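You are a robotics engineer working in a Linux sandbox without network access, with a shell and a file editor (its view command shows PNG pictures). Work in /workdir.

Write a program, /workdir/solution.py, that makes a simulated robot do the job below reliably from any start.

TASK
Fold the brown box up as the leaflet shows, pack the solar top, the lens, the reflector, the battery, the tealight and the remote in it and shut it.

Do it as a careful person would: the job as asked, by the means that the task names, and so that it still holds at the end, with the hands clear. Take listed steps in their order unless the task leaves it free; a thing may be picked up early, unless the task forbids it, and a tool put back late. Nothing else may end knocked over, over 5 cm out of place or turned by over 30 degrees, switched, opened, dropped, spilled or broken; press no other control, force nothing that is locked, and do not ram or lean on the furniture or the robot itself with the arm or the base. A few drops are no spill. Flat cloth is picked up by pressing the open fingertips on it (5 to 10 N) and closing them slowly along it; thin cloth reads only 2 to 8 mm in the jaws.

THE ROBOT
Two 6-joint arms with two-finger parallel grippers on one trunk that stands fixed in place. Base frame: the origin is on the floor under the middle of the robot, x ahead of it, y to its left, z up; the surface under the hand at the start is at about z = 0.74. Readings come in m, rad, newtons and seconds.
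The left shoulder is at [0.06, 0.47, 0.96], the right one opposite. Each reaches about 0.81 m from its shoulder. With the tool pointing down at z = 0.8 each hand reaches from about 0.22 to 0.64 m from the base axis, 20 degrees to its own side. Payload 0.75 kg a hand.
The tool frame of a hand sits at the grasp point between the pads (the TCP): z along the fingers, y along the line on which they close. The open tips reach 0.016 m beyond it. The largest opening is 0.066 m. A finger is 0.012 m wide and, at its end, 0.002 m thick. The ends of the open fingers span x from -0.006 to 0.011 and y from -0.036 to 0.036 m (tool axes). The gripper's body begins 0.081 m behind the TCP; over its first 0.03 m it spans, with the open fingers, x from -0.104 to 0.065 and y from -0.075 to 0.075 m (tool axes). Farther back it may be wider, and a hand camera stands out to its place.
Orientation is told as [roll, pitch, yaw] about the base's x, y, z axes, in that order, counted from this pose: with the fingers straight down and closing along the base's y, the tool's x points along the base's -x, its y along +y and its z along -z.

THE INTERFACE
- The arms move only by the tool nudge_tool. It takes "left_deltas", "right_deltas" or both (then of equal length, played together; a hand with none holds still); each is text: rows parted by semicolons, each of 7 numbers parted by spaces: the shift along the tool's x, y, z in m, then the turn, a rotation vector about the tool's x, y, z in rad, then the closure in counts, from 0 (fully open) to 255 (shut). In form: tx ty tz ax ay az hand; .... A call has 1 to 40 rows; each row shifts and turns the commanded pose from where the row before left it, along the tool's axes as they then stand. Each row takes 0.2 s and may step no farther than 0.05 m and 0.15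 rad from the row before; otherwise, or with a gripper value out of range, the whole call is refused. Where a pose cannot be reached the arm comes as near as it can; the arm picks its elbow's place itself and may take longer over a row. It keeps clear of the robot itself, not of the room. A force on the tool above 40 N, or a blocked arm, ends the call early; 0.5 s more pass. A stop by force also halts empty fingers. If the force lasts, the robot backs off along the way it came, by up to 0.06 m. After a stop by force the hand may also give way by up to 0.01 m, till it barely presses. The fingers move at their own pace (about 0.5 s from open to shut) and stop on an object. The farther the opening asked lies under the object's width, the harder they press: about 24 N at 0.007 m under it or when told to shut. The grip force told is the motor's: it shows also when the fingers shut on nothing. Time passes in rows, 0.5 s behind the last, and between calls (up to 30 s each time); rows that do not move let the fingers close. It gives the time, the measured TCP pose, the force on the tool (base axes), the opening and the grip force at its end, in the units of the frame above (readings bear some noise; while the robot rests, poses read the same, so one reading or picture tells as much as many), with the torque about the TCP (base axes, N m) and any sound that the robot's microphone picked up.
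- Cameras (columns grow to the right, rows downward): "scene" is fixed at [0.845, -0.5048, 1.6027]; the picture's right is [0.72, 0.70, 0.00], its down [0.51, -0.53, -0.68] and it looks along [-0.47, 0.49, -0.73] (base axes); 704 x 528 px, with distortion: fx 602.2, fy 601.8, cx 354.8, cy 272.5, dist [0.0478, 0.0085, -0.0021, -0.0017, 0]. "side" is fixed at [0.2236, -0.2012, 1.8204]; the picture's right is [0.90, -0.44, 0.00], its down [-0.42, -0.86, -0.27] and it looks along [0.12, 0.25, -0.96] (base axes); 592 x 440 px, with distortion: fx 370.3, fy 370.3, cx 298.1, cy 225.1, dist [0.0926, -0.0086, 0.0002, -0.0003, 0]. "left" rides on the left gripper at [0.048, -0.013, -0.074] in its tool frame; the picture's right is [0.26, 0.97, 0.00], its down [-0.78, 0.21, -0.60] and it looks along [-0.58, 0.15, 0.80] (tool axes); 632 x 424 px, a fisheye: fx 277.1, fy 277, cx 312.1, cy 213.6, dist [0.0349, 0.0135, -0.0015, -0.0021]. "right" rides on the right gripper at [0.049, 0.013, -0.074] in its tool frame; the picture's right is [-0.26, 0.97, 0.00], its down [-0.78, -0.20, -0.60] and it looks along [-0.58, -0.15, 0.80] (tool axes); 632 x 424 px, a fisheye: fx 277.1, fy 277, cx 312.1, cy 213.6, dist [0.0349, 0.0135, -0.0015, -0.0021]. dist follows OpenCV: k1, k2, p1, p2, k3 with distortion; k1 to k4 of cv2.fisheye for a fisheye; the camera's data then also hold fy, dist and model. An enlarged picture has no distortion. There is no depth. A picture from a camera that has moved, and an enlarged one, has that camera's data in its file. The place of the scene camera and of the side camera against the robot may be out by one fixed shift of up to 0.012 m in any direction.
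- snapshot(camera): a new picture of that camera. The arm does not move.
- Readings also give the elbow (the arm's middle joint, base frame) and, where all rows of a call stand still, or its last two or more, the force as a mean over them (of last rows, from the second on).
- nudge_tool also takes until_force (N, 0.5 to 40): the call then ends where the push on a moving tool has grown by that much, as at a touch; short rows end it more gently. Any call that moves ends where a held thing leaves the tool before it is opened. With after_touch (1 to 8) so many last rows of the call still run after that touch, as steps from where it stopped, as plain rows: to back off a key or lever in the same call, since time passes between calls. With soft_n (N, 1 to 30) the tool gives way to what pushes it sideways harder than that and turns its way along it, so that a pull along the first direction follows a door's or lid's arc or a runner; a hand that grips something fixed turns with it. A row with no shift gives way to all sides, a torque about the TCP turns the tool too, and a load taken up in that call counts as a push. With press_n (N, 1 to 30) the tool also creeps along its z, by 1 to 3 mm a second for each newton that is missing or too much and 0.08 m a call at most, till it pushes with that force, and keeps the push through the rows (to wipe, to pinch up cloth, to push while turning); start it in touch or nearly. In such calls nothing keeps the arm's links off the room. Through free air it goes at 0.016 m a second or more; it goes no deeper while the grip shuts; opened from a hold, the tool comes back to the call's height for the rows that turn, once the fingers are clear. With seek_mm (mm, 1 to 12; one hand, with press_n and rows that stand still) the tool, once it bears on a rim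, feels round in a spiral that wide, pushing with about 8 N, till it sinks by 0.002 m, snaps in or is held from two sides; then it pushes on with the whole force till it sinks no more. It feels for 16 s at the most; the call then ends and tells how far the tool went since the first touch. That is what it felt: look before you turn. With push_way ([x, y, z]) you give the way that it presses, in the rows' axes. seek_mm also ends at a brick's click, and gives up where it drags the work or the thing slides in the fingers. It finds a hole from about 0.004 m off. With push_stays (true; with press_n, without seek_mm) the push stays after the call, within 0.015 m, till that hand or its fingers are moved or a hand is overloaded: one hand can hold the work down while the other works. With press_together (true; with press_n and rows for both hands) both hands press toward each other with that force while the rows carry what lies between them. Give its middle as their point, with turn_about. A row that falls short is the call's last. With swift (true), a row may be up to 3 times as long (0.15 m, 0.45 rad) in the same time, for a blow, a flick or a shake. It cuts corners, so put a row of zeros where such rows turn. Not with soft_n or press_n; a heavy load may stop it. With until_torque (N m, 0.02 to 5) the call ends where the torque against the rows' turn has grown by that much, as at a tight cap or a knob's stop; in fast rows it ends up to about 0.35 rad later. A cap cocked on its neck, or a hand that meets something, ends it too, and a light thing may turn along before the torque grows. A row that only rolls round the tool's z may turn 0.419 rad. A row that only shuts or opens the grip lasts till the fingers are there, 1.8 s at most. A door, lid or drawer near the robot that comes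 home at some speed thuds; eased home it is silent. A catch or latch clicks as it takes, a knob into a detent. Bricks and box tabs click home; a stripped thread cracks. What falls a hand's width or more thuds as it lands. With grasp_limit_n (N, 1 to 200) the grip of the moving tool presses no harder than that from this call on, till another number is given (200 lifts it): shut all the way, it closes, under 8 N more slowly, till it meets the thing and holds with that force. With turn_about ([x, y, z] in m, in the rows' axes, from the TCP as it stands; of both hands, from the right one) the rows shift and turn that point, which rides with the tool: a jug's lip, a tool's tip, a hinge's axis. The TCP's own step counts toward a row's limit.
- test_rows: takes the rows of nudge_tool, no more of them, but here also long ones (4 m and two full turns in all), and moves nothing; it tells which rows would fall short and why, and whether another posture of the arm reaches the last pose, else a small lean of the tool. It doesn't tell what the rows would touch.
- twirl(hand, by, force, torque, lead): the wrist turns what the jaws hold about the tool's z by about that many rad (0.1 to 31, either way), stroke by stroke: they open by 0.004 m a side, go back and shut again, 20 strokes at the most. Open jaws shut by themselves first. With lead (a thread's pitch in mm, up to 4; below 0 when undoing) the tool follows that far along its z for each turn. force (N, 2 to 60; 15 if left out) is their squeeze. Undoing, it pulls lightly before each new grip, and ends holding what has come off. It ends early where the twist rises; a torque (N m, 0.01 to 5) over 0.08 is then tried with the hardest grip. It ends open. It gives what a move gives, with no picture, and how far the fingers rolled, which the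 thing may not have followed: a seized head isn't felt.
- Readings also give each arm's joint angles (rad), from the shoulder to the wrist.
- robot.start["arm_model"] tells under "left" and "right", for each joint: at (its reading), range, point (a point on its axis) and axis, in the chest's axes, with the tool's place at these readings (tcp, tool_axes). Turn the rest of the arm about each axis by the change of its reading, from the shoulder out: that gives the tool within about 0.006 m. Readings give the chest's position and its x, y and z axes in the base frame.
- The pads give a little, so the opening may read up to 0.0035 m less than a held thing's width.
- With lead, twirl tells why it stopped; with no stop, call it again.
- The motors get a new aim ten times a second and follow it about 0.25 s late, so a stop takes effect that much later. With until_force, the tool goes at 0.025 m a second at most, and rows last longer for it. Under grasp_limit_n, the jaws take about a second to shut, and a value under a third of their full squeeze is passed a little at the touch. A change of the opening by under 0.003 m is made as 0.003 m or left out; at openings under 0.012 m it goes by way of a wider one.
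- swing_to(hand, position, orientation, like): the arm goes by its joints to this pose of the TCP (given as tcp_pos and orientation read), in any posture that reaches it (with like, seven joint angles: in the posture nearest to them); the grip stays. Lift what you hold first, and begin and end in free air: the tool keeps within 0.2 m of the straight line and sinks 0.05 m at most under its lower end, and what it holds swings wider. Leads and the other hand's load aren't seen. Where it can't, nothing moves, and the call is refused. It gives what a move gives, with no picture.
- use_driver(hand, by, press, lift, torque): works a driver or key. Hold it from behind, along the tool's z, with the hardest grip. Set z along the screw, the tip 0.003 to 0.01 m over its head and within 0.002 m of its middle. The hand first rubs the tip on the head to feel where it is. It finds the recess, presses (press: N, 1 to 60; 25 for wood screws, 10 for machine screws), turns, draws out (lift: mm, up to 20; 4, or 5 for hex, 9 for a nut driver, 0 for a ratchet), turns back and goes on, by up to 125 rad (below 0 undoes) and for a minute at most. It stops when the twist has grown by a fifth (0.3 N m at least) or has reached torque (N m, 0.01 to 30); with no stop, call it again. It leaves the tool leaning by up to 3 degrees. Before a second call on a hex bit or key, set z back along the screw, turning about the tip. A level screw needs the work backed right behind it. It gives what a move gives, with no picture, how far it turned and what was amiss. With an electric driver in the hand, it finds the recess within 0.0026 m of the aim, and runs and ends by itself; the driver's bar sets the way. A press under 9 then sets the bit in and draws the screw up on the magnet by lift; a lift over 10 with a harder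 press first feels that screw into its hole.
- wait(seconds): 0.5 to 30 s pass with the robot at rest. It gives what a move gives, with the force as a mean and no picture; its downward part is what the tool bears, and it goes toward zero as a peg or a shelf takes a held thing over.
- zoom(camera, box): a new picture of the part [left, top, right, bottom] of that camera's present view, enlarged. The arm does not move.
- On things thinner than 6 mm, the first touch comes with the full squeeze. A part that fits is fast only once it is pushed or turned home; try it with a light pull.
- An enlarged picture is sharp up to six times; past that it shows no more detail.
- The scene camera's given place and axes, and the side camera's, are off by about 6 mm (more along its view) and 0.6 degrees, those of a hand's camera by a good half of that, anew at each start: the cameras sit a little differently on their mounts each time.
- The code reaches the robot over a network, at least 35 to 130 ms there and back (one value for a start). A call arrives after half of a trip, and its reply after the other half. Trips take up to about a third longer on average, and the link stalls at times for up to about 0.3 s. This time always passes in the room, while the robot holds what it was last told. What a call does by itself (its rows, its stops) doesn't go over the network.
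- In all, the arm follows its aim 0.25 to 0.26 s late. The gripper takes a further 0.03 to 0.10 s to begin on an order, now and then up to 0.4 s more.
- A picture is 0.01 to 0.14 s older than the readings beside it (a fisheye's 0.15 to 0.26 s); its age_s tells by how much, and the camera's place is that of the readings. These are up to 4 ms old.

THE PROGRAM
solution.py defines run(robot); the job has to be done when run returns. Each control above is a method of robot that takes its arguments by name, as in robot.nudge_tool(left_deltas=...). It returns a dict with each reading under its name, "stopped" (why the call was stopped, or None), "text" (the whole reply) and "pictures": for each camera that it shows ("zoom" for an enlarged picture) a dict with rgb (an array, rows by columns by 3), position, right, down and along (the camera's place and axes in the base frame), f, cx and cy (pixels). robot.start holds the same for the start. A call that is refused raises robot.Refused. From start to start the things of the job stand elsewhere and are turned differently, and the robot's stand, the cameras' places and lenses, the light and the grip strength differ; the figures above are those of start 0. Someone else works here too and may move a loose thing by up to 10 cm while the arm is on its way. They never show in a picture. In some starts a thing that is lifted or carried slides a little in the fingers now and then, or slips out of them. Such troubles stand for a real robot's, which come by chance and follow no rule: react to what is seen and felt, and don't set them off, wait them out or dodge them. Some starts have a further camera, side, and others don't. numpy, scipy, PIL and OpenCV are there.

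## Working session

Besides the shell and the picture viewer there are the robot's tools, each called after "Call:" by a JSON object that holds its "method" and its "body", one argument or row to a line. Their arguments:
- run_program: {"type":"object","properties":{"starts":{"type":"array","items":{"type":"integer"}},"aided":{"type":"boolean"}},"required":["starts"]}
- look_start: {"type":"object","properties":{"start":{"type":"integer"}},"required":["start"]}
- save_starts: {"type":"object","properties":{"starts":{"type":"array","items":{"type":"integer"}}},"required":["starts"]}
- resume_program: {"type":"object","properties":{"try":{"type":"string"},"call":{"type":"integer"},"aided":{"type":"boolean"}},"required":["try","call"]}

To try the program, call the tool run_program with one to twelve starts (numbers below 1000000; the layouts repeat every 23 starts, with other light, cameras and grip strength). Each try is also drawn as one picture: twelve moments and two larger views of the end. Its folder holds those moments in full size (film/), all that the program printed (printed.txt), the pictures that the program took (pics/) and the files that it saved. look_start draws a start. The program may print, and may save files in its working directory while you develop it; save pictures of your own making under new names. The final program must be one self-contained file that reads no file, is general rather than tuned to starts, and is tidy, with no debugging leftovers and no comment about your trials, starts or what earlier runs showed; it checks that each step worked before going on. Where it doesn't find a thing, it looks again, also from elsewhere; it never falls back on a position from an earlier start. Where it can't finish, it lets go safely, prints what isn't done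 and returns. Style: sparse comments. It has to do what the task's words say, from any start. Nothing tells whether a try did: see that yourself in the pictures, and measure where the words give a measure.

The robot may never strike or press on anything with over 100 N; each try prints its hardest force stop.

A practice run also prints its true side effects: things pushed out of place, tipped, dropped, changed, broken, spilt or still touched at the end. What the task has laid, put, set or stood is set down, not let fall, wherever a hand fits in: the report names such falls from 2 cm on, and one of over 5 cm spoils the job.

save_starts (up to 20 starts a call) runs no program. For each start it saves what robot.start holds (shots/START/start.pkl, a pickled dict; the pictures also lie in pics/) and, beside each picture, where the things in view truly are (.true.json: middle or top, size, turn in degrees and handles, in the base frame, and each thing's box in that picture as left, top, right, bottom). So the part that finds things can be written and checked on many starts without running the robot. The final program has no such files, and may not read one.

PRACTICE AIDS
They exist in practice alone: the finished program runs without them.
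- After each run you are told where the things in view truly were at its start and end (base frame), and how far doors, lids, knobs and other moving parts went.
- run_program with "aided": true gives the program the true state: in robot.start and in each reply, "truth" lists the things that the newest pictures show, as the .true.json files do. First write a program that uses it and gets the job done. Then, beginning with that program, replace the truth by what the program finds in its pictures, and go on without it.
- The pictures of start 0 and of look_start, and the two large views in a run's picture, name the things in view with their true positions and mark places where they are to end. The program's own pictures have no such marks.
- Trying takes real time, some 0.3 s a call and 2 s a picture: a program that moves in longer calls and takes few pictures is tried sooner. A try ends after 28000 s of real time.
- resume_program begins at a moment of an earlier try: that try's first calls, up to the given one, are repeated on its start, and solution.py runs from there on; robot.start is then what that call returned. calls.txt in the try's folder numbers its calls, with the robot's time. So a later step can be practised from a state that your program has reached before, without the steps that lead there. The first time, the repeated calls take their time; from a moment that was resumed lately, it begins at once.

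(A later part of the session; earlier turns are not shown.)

Call:
{"method": "run_program", "body": {
  "starts": [100,101,102,103,104,105,106,107,108,109]
}}

```text
start 100: the program ran to its end; ended at 1749 s after 816 calls; force stops 0; side effects: none; picture: runs/076_start100/film.png
truly, at the start (base frame, m): brown box middle [0.41, -0.03, 0.741], turned 165.0 degrees; solar top middle [0.28, 0.269, 0.75], turned -10.0 degrees; brown box inside top [0.409, -0.031, 0.743], turned 165.0 degrees; lens middle [0.265, 0.374, 0.751], turned -22.0 degrees; reflector middle [0.406, 0.276, 0.752], turned -12.0 degrees; battery middle [0.393, 0.367, 0.748], turned -7.0 degrees; tealight middle [0.562, 0.226, 0.753], turned -6.0 degrees; remote middle [0.5, 0.35, 0.748], turned -16.0 degrees; brown box right side middle [0.287, 0.004, 0.741], turned to 0.0 degrees (shut 90.0, open 0.0); brown box right front ear middle [0.322, 0.132, 0.741], turned to -0.0 degrees (shut 90.0, open 0.0); brown box right back ear middle [0.252, -0.123, 0.741], turned to 0.0 degrees (shut 90.0, open 0.0); brown box front wall middle [0.445, 0.098, 0.741], turned to -0.0 degrees (shut 90.0, open 0.0); brown box back wall middle [0.374, -0.157, 0.741], turned to -0.0 degrees (shut 90.0, open 0.0); brown box wall top middle [0.452, 0.126, 0.741], turned to -0.0 degrees (shut 90.0, open 0.0); brown box inner wall middle [0.46, 0.153, 0.741], turned to 0.0 degrees (shut 90.0, open 0.0); stock carton middle [0.435, 0.695, 0.765], turned -91.0 degrees
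truly, at the end (base frame, m): brown box middle [0.406, 0.204, 0.741], turned 180.0 degrees; solar top middle [0.444, 0.137, 0.753], turned -10.0 degrees; brown box inside top [0.406, 0.202, 0.743], turned 180.0 degrees; lens middle [0.364, 0.136, 0.754], turned -98.0 degrees; reflector middle [0.447, 0.193, 0.755], turned -27.0 degrees; battery middle [0.368, 0.202, 0.751], turned -90.0 degrees; tealight middle [0.366, 0.255, 0.756], turned -50.0 degrees; remote middle [0.446, 0.254, 0.751], turned -91.0 degrees; brown box right front ear middle [0.334, 0.307, 0.767], turned to 89.6 degrees (shut 90.0, open 0.0); brown box right side middle [0.304, 0.204, 0.767], turned to 90.2 degrees (shut 90.0, open 0.0); brown box right lid wing middle [0.311, 0.2, 0.772], turned to 95.6 degrees (shut 90.0, open 0.0); brown box wall top middle [0.406, 0.307, 0.793], turned to 88.3 degrees (shut 90.0, open 0.0); brown box lid flap middle [0.406, 0.299, 0.771], turned to 87.1 degrees (shut 90.0, open 0.0); brown box inner wall middle [0.406, 0.303, 0.768], turned to 90.9 degrees (shut 90.0, open 0.0); brown box front wall middle [0.406, 0.311, 0.767], turned to 89.4 degrees (shut 90.0, open 0.0); brown box lid middle [0.406, 0.197, 0.792], turned to 92.6 degrees (shut 90.0, open 0.0)
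truly, parts that move: brown box right side turns from 90 (shut) to 0 (open) degrees: 0 at the start, -0.1 to 152.8 on the way, 90.2 at the end; brown box right front ear turns from 90 (shut) to 0 (open) degrees: -0 at the start, -52.3 to 156.3 on the way, 89.6 at the end; brown box right back ear turns from 90 (shut) to 0 (open) degrees: 0 at the start, -52.2 to 154.5 on the way, 89.5 at the end; brown box front wall turns from 90 (shut) to 0 (open) degrees: -0 at the start, -0.1 to 90.6 on the way, 89.4 at the end; brown box back wall turns from 90 (shut) to 0 (open) degrees: -0 at the start, -3.2 to 90.5 on the way, 87.6 at the end; brown box wall top turns from 90 (shut) to 0 (open) degrees: -0 at the start, -0 to 98.3 on the way, 88.3 at the end; brown box inner wall turns from 90 (shut) to 0 (open) degrees: 0 at the start, 0 to 110.1 on the way, 90.9 at the end; brown box lid flap turns from 90 (shut) to 0 (open) degrees: 0 at the start, 0 to 102.4 on the way, 87.1 at the end
The box is folded, packed and shut.

start 101: the program ran to its end; ended at 1675 s after 799 calls; force stops 0; side effects: none; picture: runs/076_start101/film.png
truly, at the start (base frame, m): brown box middle [0.409, -0.054, 0.741], turned 161.0 degrees; solar top middle [0.319, 0.25, 0.75], turned 31.0 degrees; brown box inside top [0.409, -0.056, 0.743], turned 161.0 degrees; lens middle [0.34, 0.389, 0.751], turned -17.0 degrees; reflector middle [0.54, 0.197, 0.752], turned 15.0 degrees; battery middle [0.459, 0.392, 0.748], turned -10.0 degrees; tealight middle [0.477, 0.296, 0.753], turned 32.0 degrees; remote middle [0.587, 0.371, 0.748], turned -4.0 degrees; brown box right side middle [0.289, -0.013, 0.741], turned to 0.0 degrees (shut 90.0, open 0.0); brown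 box right front ear middle [0.331, 0.112, 0.741], turned to -0.0 degrees (shut 90.0, open 0.0); brown box right back ear middle [0.247, -0.138, 0.741], turned to 0.0 degrees (shut 90.0, open 0.0); brown box front wall middle [0.452, 0.071, 0.741], turned to -0.0 degrees (shut 90.0, open 0.0); brown box wall top middle [0.461, 0.099, 0.741], turned to -0.0 degrees (shut 90.0, open 0.0); brown box inner wall middle [0.47, 0.125, 0.741], turned to 0.0 degrees (shut 90.0, open 0.0); brown box back wall middle [0.367, -0.179, 0.741], turned to -0.0 degrees (shut 90.0, open 0.0); stock carton middle [0.485, 0.695, 0.765], turned -91.0 degrees
truly, at the end (base frame, m): brown box middle [0.407, 0.2, 0.741], turned -179.0 degrees; solar top middle [0.45, 0.142, 0.753], turned 16.0 degrees; brown box inside top [0.407, 0.198, 0.743], turned -179.0 degrees; lens middle [0.371, 0.139, 0.754], turned -91.0 degrees; reflector middle [0.448, 0.193, 0.755], turned -29.0 degrees; battery middle [0.37, 0.199, 0.751], turned -88.0 degrees; tealight middle [0.367, 0.253, 0.756], turned 4.0 degrees; remote middle [0.448, 0.254, 0.751], turned -89.0 degrees; brown box right front ear middle [0.333, 0.301, 0.767], turned to 89.6 degrees (shut 90.0, open 0.0); brown box right lid wing middle [0.312, 0.194, 0.772], turned to 95.4 degrees (shut 90.0, open 0.0); brown box right side middle [0.306, 0.197, 0.767], turned to 90.2 degrees (shut 90.0, open 0.0); brown box wall top middle [0.405, 0.303, 0.793], turned to 88.9 degrees (shut 90.0, open 0.0); brown box lid flap middle [0.405, 0.295, 0.772], turned to 87.3 degrees (shut 90.0, open 0.0); brown box inner wall middle [0.405, 0.299, 0.768], turned to 90.3 degrees (shut 90.0, open 0.0); brown box front wall middle [0.405, 0.306, 0.767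], turned to 89.4 degrees (shut 90.0, open 0.0); brown box lid middle [0.407, 0.192, 0.793], turned to 92.3 degrees (shut 90.0, open 0.0)
truly, parts that move: brown box right side turns from 90 (shut) to 0 (open) degrees: 0 at the start, -0.1 to 153.3 on the way, 90.2 at the end; brown box right front ear turns from 90 (shut) to 0 (open) degrees: -0 at the start, -53.6 to 155.2 on the way, 89.6 at the end; brown box right back ear turns from 90 (shut) to 0 (open) degrees: 0 at the start, -53.5 to 154 on the way, 89.5 at the end; brown box front wall turns from 90 (shut) to 0 (open) degrees: -0 at the start, -0.1 to 90.7 on the way, 89.4 at the end; brown box wall top turns from 90 (shut) to 0 (open) degrees: -0 at the start, -0 to 98.3 on the way, 88.9 at the end; brown box inner wall turns from 90 (shut) to 0 (open) degrees: 0 at the start, 0 to 109.9 on the way, 90.3 at the end; brown box back wall turns from 90 (shut) to 0 (open) degrees: -0 at the start, -3.1 to 90.5 on the way, 87.6 at the end; brown box lid turns from 90 (shut) to 0 (open) degrees: 0 at the start, -4.4 to 92.3 on the way, 92.3 at the end
The box is folded, packed and shut.

start 102: the program ran to its end; ended at 1685 s after 791 calls; force stops 0; side effects: none; picture: runs/076_start102/film.png
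truly, at the start (base frame, m): brown box middle [0.476, -0.044, 0.741], turned -173.0 degrees; solar top middle [0.329, 0.22, 0.75], turned -15.0 degrees; brown box inside top [0.476, -0.046, 0.743], turned -173.0 degrees; lens middle [0.376, 0.339, 0.751], turned 28.0 degrees; reflector middle [0.475, 0.254, 0.752], turned -21.0 degrees; battery middle [0.469, 0.335, 0.748], turned -1.0 degrees; tealight middle [0.591, 0.251, 0.753], turned 26.0 degrees; remote middle [0.552, 0.328, 0.748], turned -13.0 degrees; brown box right front ear middle [0.335, 0.073, 0.741], turned to -0.0 degrees (shut 90.0, open 0.0); brown box right side middle [0.35, -0.058, 0.741], turned to 0.0 degrees (shut 90.0, open 0.0); brown box front wall middle [0.461, 0.087, 0.741], turned to -0.0 degrees (shut 90.0, open 0.0); brown box wall top middle [0.458, 0.116, 0.741], turned to -0.0 degrees (shut 90.0, open 0.0); brown box inner wall middle [0.454, 0.144, 0.741], turned to 0.0 degrees (shut 90.0, open 0.0); brown box right back ear middle [0.365, -0.189, 0.741], turned to 0.0 degrees (shut 90.0, open 0.0); stock carton middle [0.485, 0.645, 0.765], turned -91.0 degrees; brown box back wall middle [0.491, -0.175, 0.741], turned to -0.0 degrees (shut 90.0, open 0.0)
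truly, at the end (base frame, m): brown box middle [0.402, 0.202, 0.741], turned -180.0 degrees; solar top middle [0.444, 0.142, 0.753], turned -29.0 degrees; brown box inside top [0.402, 0.201, 0.743], turned -180.0 degrees; lens middle [0.362, 0.139, 0.754], turned -3.0 degrees; reflector middle [0.445, 0.195, 0.755], turned -50.0 degrees; battery middle [0.366, 0.202, 0.751], turned -90.0 degrees; tealight middle [0.365, 0.255, 0.756], turned -19.0 degrees; remote middle [0.446, 0.257, 0.751], turned -91.0 degrees; brown box right front ear middle [0.33, 0.305, 0.767], turned to 89.6 degrees (shut 90.0, open 0.0); brown box right side middle [0.301, 0.202, 0.767], turned to 90.2 degrees (shut 90.0, open 0.0); brown box right lid wing middle [0.307, 0.198, 0.772], turned to 94.8 degrees (shut 90.0, open 0.0); brown box wall top middle [0.402, 0.306, 0.793], turned to 88.7 degrees (shut 90.0, open 0.0); brown box lid flap middle [0.402, 0.298, 0.77], turned to 87.0 degrees (shut 90.0, open 0.0); brown box inner wall middle [0.402, 0.302, 0.768], turned to 90.5 degrees (shut 90.0, open 0.0); brown box front wall middle [0.402, 0.309, 0.767], turned to 89.4 degrees (shut 90.0, open 0.0); brown box lid middle [0.402, 0.195, 0.792], turned to 92.7 degrees (shut 90.0, open 0.0)
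truly, parts that move: brown box right front ear turns from 90 (shut) to 0 (open) degrees: -0 at the start, -64.2 to 157.9 on the way, 89.6 at the end; brown box right side turns from 90 (shut) to 0 (open) degrees: 0 at the start, -0.1 to 156.5 on the way, 90.2 at the end; brown box front wall turns from 90 (shut) to 0 (open) degrees: -0 at the start, -0.1 to 90.8 on the way, 89.4 at the end; brown box wall top turns from 90 (shut) to 0 (open) degrees: -0 at the start, -0 to 98.1 on the way, 88.7 at the end; brown box inner wall turns from 90 (shut) to 0 (open) degrees: 0 at the start, 0 to 110.3 on the way, 90.5 at the end; brown box right back ear turns from 90 (shut) to 0 (open) degrees: 0 at the start, -64.1 to 154.7 on the way, 89.5 at the end; brown box back wall turns from 90 (shut) to 0 (open) degrees: -0 at the start, -3.2 to 90.5 on the way, 87.6 at the end; brown box right lid wing turns from 90 (shut) to 0 (open) degrees: 0 at the start, 0 to 172 on the way, 94.8 at the end
The box is folded, packed and shut.

start 103: the program ran to its end; ended at 1748 s after 823 calls; force stops 1, the hardest at 40 N; side effects: none; picture: runs/076_start103/film.png
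truly, at the start (base frame, m): brown box middle [0.449, -0.04, 0.741], turned -160.0 degrees; solar top middle [0.374, 0.242, 0.75], turned 1.0 degrees; brown box inside top [0.449, -0.041, 0.743], turned -160.0 degrees; lens middle [0.371, 0.324, 0.751], turned 13.0 degrees; reflector middle [0.459, 0.262, 0.752], turned -3.0 degrees; battery middle [0.444, 0.36, 0.748], turned -7.0 degrees; tealight middle [0.564, 0.19, 0.753], turned -6.0 degrees; remote middle [0.562, 0.337, 0.748], turned -11.0 degrees; brown box right front ear middle [0.284, 0.041, 0.741], turned to -0.0 degrees (shut 90.0, open 0.0); brown box right side middle [0.329, -0.083, 0.741], turned to 0.0 degrees (shut 90.0, open 0.0); brown box front wall middle [0.403, 0.085, 0.741], turned to -0.0 degrees (shut 90.0, open 0.0); brown box wall top middle [0.394, 0.112, 0.741], turned to -0.0 degrees (shut 90.0, open 0.0); brown box inner wall middle [0.384, 0.138, 0.741], turned to 0.0 degrees (shut 90.0, open 0.0); brown box left front ear middle [0.523, 0.128, 0.741], turned to -0.0 degrees (shut 90.0, open 0.0); brown box right back ear middle [0.375, -0.207, 0.741], turned to 0.0 degrees (shut 90.0, open 0.0); brown box left side middle [0.568, 0.004, 0.741], turned to 0.0 degrees (shut 90.0, open 0.0)
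truly, at the end (base frame, m): brown box middle [0.404, 0.2, 0.741], turned 180.0 degrees; solar top middle [0.442, 0.14, 0.753], turned -16.0 degrees; brown box inside top [0.404, 0.198, 0.743], turned 180.0 degrees; lens middle [0.362, 0.14, 0.754], turned -19.0 degrees; reflector middle [0.446, 0.197, 0.755], turned -18.0 degrees; battery middle [0.364, 0.204, 0.751], turned -90.0 degrees; tealight middle [0.364, 0.254, 0.756], turned -37.0 degrees; remote middle [0.446, 0.259, 0.751], turned -91.0 degrees; brown box right lid wing middle [0.309, 0.197, 0.773], turned to 96.6 degrees (shut 90.0, open 0.0); brown box right side middle [0.303, 0.201, 0.767], turned to 90.4 degrees (shut 90.0, open 0.0); brown box right front ear middle [0.333, 0.304, 0.767], turned to 89.6 degrees (shut 90.0, open 0.0); brown box wall top middle [0.405, 0.303, 0.793], turned to 88.8 degrees (shut 90.0, open 0.0); brown box lid flap middle [0.405, 0.295, 0.772], turned to 87.4 degrees (shut 90.0, open 0.0); brown box lid middle [0.404, 0.193, 0.793], turned to 92.2 degrees (shut 90.0, open 0.0); brown box inner wall middle [0.405, 0.299, 0.768], turned to 90.4 degrees (shut 90.0, open 0.0); brown box front wall middle [0.405, 0.307, 0.767], turned to 89.4 degrees (shut 90.0, open 0.0)
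truly, parts that move: brown box right front ear turns from 90 (shut) to 0 (open) degrees: -0 at the start, -59.8 to 157.6 on the way, 89.6 at the end; brown box right side turns from 90 (shut) to 0 (open) degrees: 0 at the start, -0.1 to 155.1 on the way, 90.4 at the end; brown box front wall turns from 90 (shut) to 0 (open) degrees: -0 at the start, -0.1 to 90.8 on the way, 89.4 at the end; brown box wall top turns from 90 (shut) to 0 (open) degrees: -0 at the start, -0 to 97.1 on the way, 88.8 at the end; brown box inner wall turns from 90 (shut) to 0 (open) degrees: 0 at the start, 0 to 110.6 on the way, 90.4 at the end; brown box left front ear turns from 90 (shut) to 0 (open) degrees: -0 at the start, -70.5 to 158.1 on the way, 89.6 at the end; brown box right back ear turns from 90 (shut) to 0 (open) degrees: 0 at the start, -59.7 to 154.4 on the way, 89.5 at the end; brown box left side turns from 90 (shut) to 0 (open) degrees: 0 at the start, 0 to 158.5 on the way, 90.3 at the end
The box is folded, packed and shut.

start 104: the program ran to its end; ended at 1695 s after 846 calls; force stops 0; side effects: none; picture: runs/076_start104/film.png
truly, at the start (base frame, m): brown box middle [0.426, -0.06, 0.741], turned -170.0 degrees; solar top middle [0.374, 0.211, 0.75], turned 6.0 degrees; brown box inside top [0.426, -0.061, 0.743], turned -170.0 degrees; lens middle [0.293, 0.24, 0.751], turned 7.0 degrees; reflector middle [0.479, 0.223, 0.752], turned -28.0 degrees; battery middle [0.452, 0.295, 0.748], turned 18.0 degrees; tealight middle [0.547, 0.243, 0.753], turned -6.0 degrees; remote middle [0.644, 0.225, 0.748], turned 11.0 degrees; brown box right front ear middle [0.277, 0.048, 0.741], turned to -0.0 degrees (shut 90.0, open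 0.0); brown box right side middle [0.301, -0.082, 0.741], turned to 0.0 degrees (shut 90.0, open 0.0); brown box front wall middle [0.402, 0.071, 0.741], turned to -0.0 degrees (shut 90.0, open 0.0); brown box wall top middle [0.397, 0.099, 0.741], turned to -0.0 degrees (shut 90.0, open 0.0); brown box inner wall middle [0.392, 0.127, 0.741], turned to 0.0 degrees (shut 90.0, open 0.0); stock carton middle [0.485, 0.645, 0.765], turned -91.0 degrees; brown box right back ear middle [0.325, -0.212, 0.741], turned to 0.0 degrees (shut 90.0, open 0.0); brown box back wall middle [0.45, -0.19, 0.741], turned to -0.0 degrees (shut 90.0, open 0.0)
truly, at the end (base frame, m): brown box middle [0.4, 0.195, 0.741], turned 178.0 degrees; solar top middle [0.435, 0.13, 0.753], turned 4.0 degrees; brown box inside top [0.4, 0.193, 0.743], turned 178.0 degrees; lens middle [0.358, 0.135, 0.754], turned -10.0 degrees; reflector middle [0.439, 0.185, 0.755], turned -45.0 degrees; battery middle [0.363, 0.194, 0.751], turned 87.0 degrees; tealight middle [0.363, 0.247, 0.756], turned -53.0 degrees; remote middle [0.446, 0.249, 0.751], turned -92.0 degrees; brown box right side middle [0.299, 0.199, 0.767], turned to 90.6 degrees (shut 90.0, open 0.0); brown box right lid wing middle [0.307, 0.195, 0.772], turned to 99.9 degrees (shut 90.0, open 0.0); brown box right front ear middle [0.333, 0.301, 0.767], turned to 89.6 degrees (shut 90.0, open 0.0); brown box wall top middle [0.405, 0.298, 0.793], turned to 87.6 degrees (shut 90.0, open 0.0); brown box lid middle [0.4, 0.188, 0.792], turned to 92.9 degrees (shut 90.0, open 0.0); brown box lid flap middle [0.404, 0.29, 0.77], turned to 86.9 degrees (shut 90.0, open 0.0); brown box inner wall middle [0.404, 0.295, 0.768], turned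 to 91.6 degrees (shut 90.0, open 0.0); brown box front wall middle [0.405, 0.302, 0.767], turned to 89.4 degrees (shut 90.0, open 0.0)
truly, parts that move: brown box right front ear turns from 90 (shut) to 0 (open) degrees: -0 at the start, -63.3 to 160.1 on the way, 89.6 at the end; brown box right side turns from 90 (shut) to 0 (open) degrees: 0 at the start, -0.1 to 156.3 on the way, 90.6 at the end; brown box front wall turns from 90 (shut) to 0 (open) degrees: -0 at the start, -0.1 to 91.2 on the way, 89.4 at the end; brown box wall top turns from 90 (shut) to 0 (open) degrees: -0 at the start, -0 to 98.4 on the way, 87.6 at the end; brown box inner wall turns from 90 (shut) to 0 (open) degrees: 0 at the start, 0 to 109.9 on the way, 91.6 at the end; brown box right back ear turns from 90 (shut) to 0 (open) degrees: 0 at the start, -63.3 to 154.6 on the way, 89.5 at the end; brown box back wall turns from 90 (shut) to 0 (open) degrees: -0 at the start, -3.1 to 90.5 on the way, 87.6 at the end; brown box right lid wing turns from 90 (shut) to 0 (open) degrees: 0 at the start, 0 to 171.3 on the way, 99.9 at the end
The box is folded, packed and shut.

start 105: the program ran to its end; ended at 1932 s after 906 calls; force stops 3, the hardest at 40 N; side effects: none; picture: runs/076_start105/film.png
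truly, at the start (base frame, m): brown box middle [0.434, -0.043, 0.741], turned -156.0 degrees; solar top middle [0.34, 0.212, 0.75], turned 16.0 degrees; brown box inside top [0.434, -0.044, 0.743], turned -156.0 degrees; lens middle [0.308, 0.296, 0.751], turned -15.0 degrees; reflector middle [0.447, 0.241, 0.752], turned 12.0 degrees; battery middle [0.435, 0.347, 0.748], turned 5.0 degrees; tealight middle [0.541, 0.195, 0.753], turned 31.0 degrees; remote middle [0.514, 0.377, 0.748], turned -11.0 degrees; brown box right front ear middle [0.264, 0.027, 0.741], turned to -0.0 degrees (shut 90.0, open 0.0); brown box right side middle [0.317, -0.094, 0.741], turned to 0.0 degrees (shut 90.0, open 0.0); brown box front wall middle [0.38, 0.078, 0.741], turned to -0.0 degrees (shut 90.0, open 0.0); brown box wall top middle [0.368, 0.105, 0.741], turned to -0.0 degrees (shut 90.0, open 0.0); brown box inner wall middle [0.357, 0.13, 0.741], turned to 0.0 degrees (shut 90.0, open 0.0); stock carton middle [0.485, 0.645, 0.765], turned -91.0 degrees; brown box right back ear middle [0.371, -0.215, 0.741], turned to 0.0 degrees (shut 90.0, open 0.0); brown box left front ear middle [0.496, 0.13, 0.741], turned to -0.0 degrees (shut 90.0, open 0.0)
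truly, at the end (base frame, m): brown box middle [0.402, 0.191, 0.741], turned 179.0 degrees; solar top middle [0.443, 0.132, 0.753], turned 1.0 degrees; brown box inside top [0.402, 0.19, 0.743], turned 179.0 degrees; lens middle [0.363, 0.131, 0.754], turned -47.0 degrees; reflector middle [0.442, 0.183, 0.755], turned -34.0 degrees; battery middle [0.363, 0.192, 0.751], turned -91.0 degrees; tealight middle [0.365, 0.244, 0.756], turned 0.0 degrees; remote middle [0.442, 0.244, 0.751], turned -92.0 degrees; brown box right front ear middle [0.331, 0.296, 0.767], turned to 89.6 degrees (shut 90.0, open 0.0); brown box right side middle [0.3, 0.193, 0.767], turned to 90.4 degrees (shut 90.0, open 0.0); brown box right lid wing middle [0.305, 0.189, 0.772], turned to 92.3 degrees (shut 90.0, open 0.0); brown box wall top middle [0.403, 0.295, 0.793], turned to 90.0 degrees (shut 90.0, open 0.0); brown box lid flap middle [0.403, 0.287, 0.77], turned to 86.9 degrees (shut 90.0, open 0.0); brown box lid middle [0.402, 0.184, 0.792], turned to 92.8 degrees (shut 90.0, open 0.0); brown box inner wall middle [0.403, 0.291, 0.767], turned to 89.2 degrees (shut 90.0, open 0.0); brown box front wall middle [0.403, 0.298, 0.767], turned to 89.4 degrees (shut 90.0, open 0.0)
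truly, parts that move: brown box right front ear turns from 90 (shut) to 0 (open) degrees: -0 at the start, -68.4 to 159.9 on the way, 89.6 at the end; brown box right side turns from 90 (shut) to 0 (open) degrees: 0 at the start, -0.1 to 157.8 on the way, 90.4 at the end; brown box front wall turns from 90 (shut) to 0 (open) degrees: -0 at the start, -0.1 to 90.8 on the way, 89.4 at the end; brown box wall top turns from 90 (shut) to 0 (open) degrees: -0 at the start, -0 to 98.3 on the way, 90 at the end; brown box inner wall turns from 90 (shut) to 0 (open) degrees: 0 at the start, 0 to 109.7 on the way, 89.2 at the end; brown box right back ear turns from 90 (shut) to 0 (open) degrees: 0 at the start, -68.4 to 157 on the way, 89.5 at the end; brown box left front ear turns from 90 (shut) to 0 (open) degrees: -0 at the start, -71.4 to 159.8 on the way, 89.6 at the end; brown box right lid wing turns from 90 (shut) to 0 (open) degrees: 0 at the start, 0 to 172 on the way, 92.3 at the end
The box is folded, packed and shut.

start 106: the program ran to its end; ended at 1671 s after 792 calls; force stops 1, the hardest at 40 N; side effects: none; picture: runs/076_start106/film.png
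truly, at the start (base frame, m): brown box middle [0.416, -0.064, 0.741], turned 174.0 degrees; solar top middle [0.357, 0.218, 0.75], turned -3.0 degrees; brown box inside top [0.415, -0.065, 0.743], turned 174.0 degrees; lens middle [0.341, 0.322, 0.751], turned -23.0 degrees; reflector middle [0.449, 0.211, 0.752], turned -23.0 degrees; battery middle [0.442, 0.337, 0.748], turned 18.0 degrees; tealight middle [0.519, 0.215, 0.753], turned 7.0 degrees; remote middle [0.642, 0.23, 0.748], turned -4.0 degrees; brown box right side middle [0.289, -0.049, 0.741], turned to 0.0 degrees (shut 90.0, open 0.0); brown box right front ear middle [0.304, 0.082, 0.741], turned to -0.0 degrees (shut 90.0, open 0.0); brown box front wall middle [0.43, 0.068, 0.741], turned to -0.0 degrees (shut 90.0, open 0.0); brown box right back ear middle [0.275, -0.18, 0.741], turned to 0.0 degrees (shut 90.0, open 0.0); brown box wall top middle [0.434, 0.096, 0.741], turned to -0.0 degrees (shut 90.0, open 0.0); brown box inner wall middle [0.437, 0.125, 0.741], turned to 0.0 degrees (shut 90.0, open 0.0); brown box back wall middle [0.401, -0.195, 0.741], turned to -0.0 degrees (shut 90.0, open 0.0); stock carton middle [0.485, 0.645, 0.765], turned -91.0 degrees
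truly, at the end (base frame, m): brown box middle [0.408, 0.198, 0.741], turned -179.0 degrees; solar top middle [0.451, 0.136, 0.753], turned -18.0 degrees; brown box inside top [0.408, 0.197, 0.743], turned -179.0 degrees; lens middle [0.37, 0.135, 0.754], turned -54.0 degrees; reflector middle [0.449, 0.19, 0.755], turned -67.0 degrees; battery middle [0.369, 0.198, 0.751], turned 90.0 degrees; tealight middle [0.37, 0.251, 0.756], turned -37.0 degrees; remote middle [0.449, 0.251, 0.751], turned -90.0 degrees; brown box right front ear middle [0.334, 0.3, 0.767], turned to 89.6 degrees (shut 90.0, open 0.0); brown box right lid wing middle [0.313, 0.193, 0.773], turned to 95.8 degrees (shut 90.0, open 0.0); brown box right side middle [0.307, 0.196, 0.767], turned to 90.2 degrees (shut 90.0, open 0.0); brown box wall top middle [0.406, 0.302, 0.793], turned to 86.6 degrees (shut 90.0, open 0.0); brown box lid flap middle [0.406, 0.294, 0.772], turned to 87.4 degrees (shut 90.0, open 0.0); brown box inner wall middle [0.406, 0.298, 0.768], turned to 92.6 degrees (shut 90.0, open 0.0); brown box front wall middle [0.406, 0.305, 0.767], turned to 89.4 degrees (shut 90.0, open 0.0); brown box lid middle [0.408, 0.191, 0.793], turned to 92.2 degrees (shut 90.0, open 0.0)
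truly, parts that move: brown box right side turns from 90 (shut) to 0 (open) degrees: 0 at the start, 0 to 158.5 on the way, 90.2 at the end; brown box right front ear turns from 90 (shut) to 0 (open) degrees: -0 at the start, -70.8 to 156.8 on the way, 89.6 at the end; brown box front wall turns from 90 (shut) to 0 (open) degrees: -0 at the start, -0.1 to 90.9 on the way, 89.4 at the end; brown box right back ear turns from 90 (shut) to 0 (open) degrees: 0 at the start, -70.7 to 154.8 on the way, 89.5 at the end; brown box wall top turns from 90 (shut) to 0 (open) degrees: -0 at the start, -0 to 98.1 on the way, 86.6 at the end; brown box inner wall turns from 90 (shut) to 0 (open) degrees: 0 at the start, 0 to 110.4 on the way, 92.6 at the end; brown box back wall turns from 90 (shut) to 0 (open) degrees: -0 at the start, -3.1 to 90.5 on the way, 87.5 at the end; brown box lid turns from 90 (shut) to 0 (open) degrees: 0 at the start, -5.2 to 92.2 on the way, 92.2 at the end
The box is folded, packed and shut.

start 107: the program ran to its end; ended at 1835 s after 873 calls; force stops 1, the hardest at 40 N; side effects: none; picture: runs/076_start107/film.png
truly, at the start (base frame, m): brown box middle [0.478, 0.006, 0.741], turned 165.0 degrees; solar top middle [0.34, 0.224, 0.75], turned -26.0 degrees; brown box inside top [0.478, 0.004, 0.743], turned 165.0 degrees; lens middle [0.344, 0.304, 0.751], turned 9.0 degrees; reflector middle [0.421, 0.277, 0.752], turned 16.0 degrees; battery middle [0.445, 0.345, 0.748], turned 6.0 degrees; tealight middle [0.522, 0.266, 0.753], turned -15.0 degrees; remote middle [0.535, 0.35, 0.748], turned 33.0 degrees; brown box right back ear middle [0.321, -0.087, 0.741], turned to 0.0 degrees (shut 90.0, open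 0.0); brown box right side middle [0.355, 0.04, 0.741], turned to 0.0 degrees (shut 90.0, open 0.0); brown box back wall middle [0.443, -0.122, 0.741], turned to -0.0 degrees (shut 90.0, open 0.0); brown box right lid wing middle [0.295, -0.216, 0.741], turned to 0.0 degrees (shut 90.0, open 0.0); brown box right front ear middle [0.391, 0.167, 0.741], turned to -0.0 degrees (shut 90.0, open 0.0); brown box lid middle [0.409, -0.244, 0.741], turned to 0.0 degrees (shut 90.0, open 0.0); brown box front wall middle [0.513, 0.133, 0.741], turned to -0.0 degrees (shut 90.0, open 0.0); brown box left back ear middle [0.565, -0.155, 0.741], turned to 0.0 degrees (shut 90.0, open 0.0)
truly, at the end (base frame, m): brown box middle [0.417, 0.192, 0.741], turned 179.0 degrees; solar top middle [0.459, 0.132, 0.753], turned -42.0 degrees; brown box inside top [0.417, 0.19, 0.743], turned 179.0 degrees; lens middle [0.375, 0.133, 0.754], turned -23.0 degrees; reflector middle [0.456, 0.184, 0.755], turned 0.0 degrees; battery middle [0.38, 0.192, 0.751], turned -91.0 degrees; tealight middle [0.381, 0.244, 0.756], turned -63.0 degrees; remote middle [0.46, 0.248, 0.751], turned -91.0 degrees; brown box right side middle [0.316, 0.194, 0.767], turned to 90.2 degrees (shut 90.0, open 0.0); brown box right lid wing middle [0.322, 0.19, 0.772], turned to 95.7 degrees (shut 90.0, open 0.0); brown box right front ear middle [0.347, 0.297, 0.767], turned to 89.6 degrees (shut 90.0, open 0.0); brown box wall top middle [0.419, 0.296, 0.793], turned to 86.5 degrees (shut 90.0, open 0.0); brown box lid flap middle [0.419, 0.287, 0.77], turned to 86.9 degrees (shut 90.0, open 0.0); brown box lid middle [0.417, 0.185, 0.792], turned to 92.8 degrees (shut 90.0, open 0.0); brown box inner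 wall middle [0.419, 0.292, 0.768], turned to 92.7 degrees (shut 90.0, open 0.0); brown box front wall middle [0.419, 0.299, 0.767], turned to 89.4 degrees (shut 90.0, open 0.0)
truly, parts that move: brown box right back ear turns from 90 (shut) to 0 (open) degrees: 0 at the start, -63.2 to 152.5 on the way, 89.5 at the end; brown box right side turns from 90 (shut) to 0 (open) degrees: 0 at the start, -0.1 to 156.3 on the way, 90.2 at the end; brown box back wall turns from 90 (shut) to 0 (open) degrees: -0 at the start, -3.1 to 90.5 on the way, 87.6 at the end; brown box right lid wing turns from 90 (shut) to 0 (open) degrees: 0 at the start, 0 to 172 on the way, 95.7 at the end; brown box right front ear turns from 90 (shut) to 0 (open) degrees: -0 at the start, -63.3 to 154.9 on the way, 89.6 at the end; brown box lid turns from 90 (shut) to 0 (open) degrees: 0 at the start, -5.7 to 92.8 on the way, 92.8 at the end; brown box front wall turns from 90 (shut) to 0 (open) degrees: -0 at the start, -0.1 to 91.1 on the way, 89.4 at the end; brown box left back ear turns from 90 (shut) to 0 (open) degrees: 0 at the start, -23 to 147.7 on the way, 89.5 at the end
The box is folded, packed and shut.

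start 108: the program ran to its end; ended at 1754 s after 829 calls; force stops 0; side effects: none; picture: runs/076_start108/film.png
truly, at the start (base frame, m): brown box middle [0.466, -0.024, 0.741], turned 172.0 degrees; solar top middle [0.293, 0.24, 0.75], turned -34.0 degrees; brown box inside top [0.466, -0.025, 0.743], turned 172.0 degrees; lens middle [0.26, 0.328, 0.751], turned -10.0 degrees; reflector middle [0.415, 0.322, 0.752], turned -10.0 degrees; battery middle [0.406, 0.404, 0.748], turned 17.0 degrees; tealight middle [0.53, 0.291, 0.753], turned 41.0 degrees; remote middle [0.521, 0.371, 0.748], turned -7.0 degrees; brown box right side middle [0.34, -0.006, 0.741], turned to 0.0 degrees (shut 90.0, open 0.0); brown box right front ear middle [0.359, 0.125, 0.741], turned to -0.0 degrees (shut 90.0, open 0.0); brown box right back ear middle [0.322, -0.136, 0.741], turned to 0.0 degrees (shut 90.0, open 0.0); brown box front wall middle [0.485, 0.107, 0.741], turned to -0.0 degrees (shut 90.0, open 0.0); brown box wall top middle [0.489, 0.136, 0.741], turned to -0.0 degrees (shut 90.0, open 0.0); brown box inner wall middle [0.493, 0.164, 0.741], turned to 0.0 degrees (shut 90.0, open 0.0); brown box back wall middle [0.448, -0.155, 0.741], turned to -0.0 degrees (shut 90.0, open 0.0); stock carton middle [0.435, 0.695, 0.765], turned -91.0 degrees
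truly, at the end (base frame, m): brown box middle [0.406, 0.198, 0.741], turned 177.0 degrees; solar top middle [0.444, 0.134, 0.753], turned -38.0 degrees; brown box inside top [0.406, 0.196, 0.743], turned 177.0 degrees; lens middle [0.364, 0.138, 0.754], turned -59.0 degrees; reflector middle [0.449, 0.189, 0.755], turned -44.0 degrees; battery middle [0.369, 0.201, 0.751], turned -93.0 degrees; tealight middle [0.371, 0.251, 0.756], turned -6.0 degrees; remote middle [0.45, 0.247, 0.751], turned -93.0 degrees; brown box right side middle [0.305, 0.203, 0.767], turned to 90.0 degrees (shut 90.0, open 0.0); brown box right lid wing middle [0.311, 0.199, 0.773], turned to 96.5 degrees (shut 90.0, open 0.0); brown box right front ear middle [0.339, 0.304, 0.767], turned to 89.6 degrees (shut 90.0, open 0.0); brown box wall top middle [0.411, 0.301, 0.793], turned to 88.5 degrees (shut 90.0, open 0.0); brown box lid flap middle [0.411, 0.293, 0.772], turned to 87.5 degrees (shut 90.0, open 0.0); brown box lid middle [0.406, 0.191, 0.793], turned to 92.1 degrees (shut 90.0, open 0.0); brown box inner wall middle [0.411, 0.297, 0.768], turned to 90.7 degrees (shut 90.0, open 0.0); brown box front wall middle [0.411, 0.304, 0.767], turned to 89.4 degrees (shut 90.0, open 0.0)
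truly, parts that move: brown box right side turns from 90 (shut) to 0 (open) degrees: 0 at the start, 0 to 155.4 on the way, 90 at the end; brown box right front ear turns from 90 (shut) to 0 (open) degrees: -0 at the start, -60.2 to 157.8 on the way, 89.6 at the end; brown box right back ear turns from 90 (shut) to 0 (open) degrees: 0 at the start, -60.1 to 154.7 on the way, 89.5 at the end; brown box front wall turns from 90 (shut) to 0 (open) degrees: -0 at the start, -0.1 to 91.1 on the way, 89.4 at the end; brown box wall top turns from 90 (shut) to 0 (open) degrees: -0 at the start, -0 to 96.5 on the way, 88.5 at the end; brown box inner wall turns from 90 (shut) to 0 (open) degrees: 0 at the start, 0 to 110 on the way, 90.7 at the end; brown box back wall turns from 90 (shut) to 0 (open) degrees: -0 at the start, -3.1 to 90.5 on the way, 87.5 at the end; brown box lid turns from 90 (shut) to 0 (open) degrees: 0 at the start, -5.4 to 92.1 on the way, 92.1 at the end
The box is folded, packed and shut.

start 109: the program ran to its end; ended at 1718 s after 823 calls; force stops 1, the hardest at 40 N; side effects: none; picture: runs/076_start109/film.png
truly, at the start (base frame, m): brown box middle [0.39, -0.06, 0.741], turned -154.0 degrees; solar top middle [0.317, 0.252, 0.75], turned -1.0 degrees; brown box inside top [0.391, -0.062, 0.743], turned -154.0 degrees; lens middle [0.291, 0.403, 0.751], turned -30.0 degrees; reflector middle [0.481, 0.204, 0.752], turned -30.0 degrees; battery middle [0.4, 0.375, 0.748], turned -4.0 degrees; tealight middle [0.468, 0.363, 0.753], turned -13.0 degrees; remote middle [0.555, 0.349, 0.748], turned -1.0 degrees; brown box right front ear middle [0.218, 0.003, 0.741], turned to -0.0 degrees (shut 90.0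, open 0.0); brown box front wall middle [0.332, 0.059, 0.741], turned to -0.0 degrees (shut 90.0, open 0.0); brown box wall top middle [0.319, 0.084, 0.741], turned to -0.0 degrees (shut 90.0, open 0.0); brown box inner wall middle [0.307, 0.11, 0.741], turned to 0.0 degrees (shut 90.0, open 0.0); brown box right side middle [0.276, -0.116, 0.741], turned to 0.0 degrees (shut 90.0, open 0.0); brown box left front ear middle [0.446, 0.114, 0.741], turned to -0.0 degrees (shut 90.0, open 0.0); brown box left side middle [0.504, -0.005, 0.741], turned to 0.0 degrees (shut 90.0, open 0.0); brown box right back ear middle [0.333, -0.234, 0.741], turned to 0.0 degrees (shut 90.0, open 0.0)
truly, at the end (base frame, m): brown box middle [0.412, 0.196, 0.741], turned -180.0 degrees; solar top middle [0.452, 0.135, 0.753], turned -1.0 degrees; brown box inside top [0.412, 0.194, 0.743], turned -180.0 degrees; lens middle [0.376, 0.136, 0.754], turned -165.0 degrees; reflector middle [0.454, 0.191, 0.755], turned -43.0 degrees; battery middle [0.372, 0.198, 0.751], turned -89.0 degrees; tealight middle [0.373, 0.252, 0.756], turned -57.0 degrees; remote middle [0.454, 0.255, 0.751], turned -89.0 degrees; brown box right front ear middle [0.339, 0.299, 0.767], turned to 89.6 degrees (shut 90.0, open 0.0); brown box right side middle [0.311, 0.195, 0.767], turned to 90.3 degrees (shut 90.0, open 0.0); brown box right lid wing middle [0.316, 0.191, 0.771], turned to 93.0 degrees (shut 90.0, open 0.0); brown box wall top middle [0.411, 0.299, 0.792], turned to 91.9 degrees (shut 90.0, open 0.0); brown box lid flap middle [0.411, 0.291, 0.77], turned to 86.8 degrees (shut 90.0, open 0.0); brown box inner wall middle [0.411, 0.296, 0.767], turned to 87.3 degrees (shut 90.0, open 0.0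); brown box front wall middle [0.411, 0.303, 0.767], turned to 89.5 degrees (shut 90.0, open 0.0); brown box lid middle [0.412, 0.189, 0.792], turned to 92.9 degrees (shut 90.0, open 0.0)
truly, parts that move: brown box right front ear turns from 90 (shut) to 0 (open) degrees: -0 at the start, -70 to 158.6 on the way, 89.6 at the end; brown box front wall turns from 90 (shut) to 0 (open) degrees: -0 at the start, -0.1 to 90.8 on the way, 89.5 at the end; brown box wall top turns from 90 (shut) to 0 (open) degrees: -0 at the start, -0 to 98.1 on the way, 91.9 at the end; brown box inner wall turns from 90 (shut) to 0 (open) degrees: 0 at the start, 0 to 109.6 on the way, 87.3 at the end; brown box right side turns from 90 (shut) to 0 (open) degrees: 0 at the start, -0.1 to 158.3 on the way, 90.3 at the end; brown box left front ear turns from 90 (shut) to 0 (open) degrees: -0 at the start, -63.9 to 159.3 on the way, 89.6 at the end; brown box left side turns from 90 (shut) to 0 (open) degrees: 0 at the start, -0.1 to 156.3 on the way, 90.2 at the end; brown box right back ear turns from 90 (shut) to 0 (open) degrees: 0 at the start, -70 to 152.5 on the way, 89.5 at the end
The box is folded, packed and shut.
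```

```bash
cd /workdir && ls runs | tail -15 && cmp solution.py bak/final_1300.py && wc -l solution.py
```

```text
074_start64
074_start65
074_start67
074_start68
075_start59
076_start100
076_start101
076_start102
076_start103
076_start104
076_start105
076_start106
076_start107
076_start108
076_start109
1524 solution.py
```

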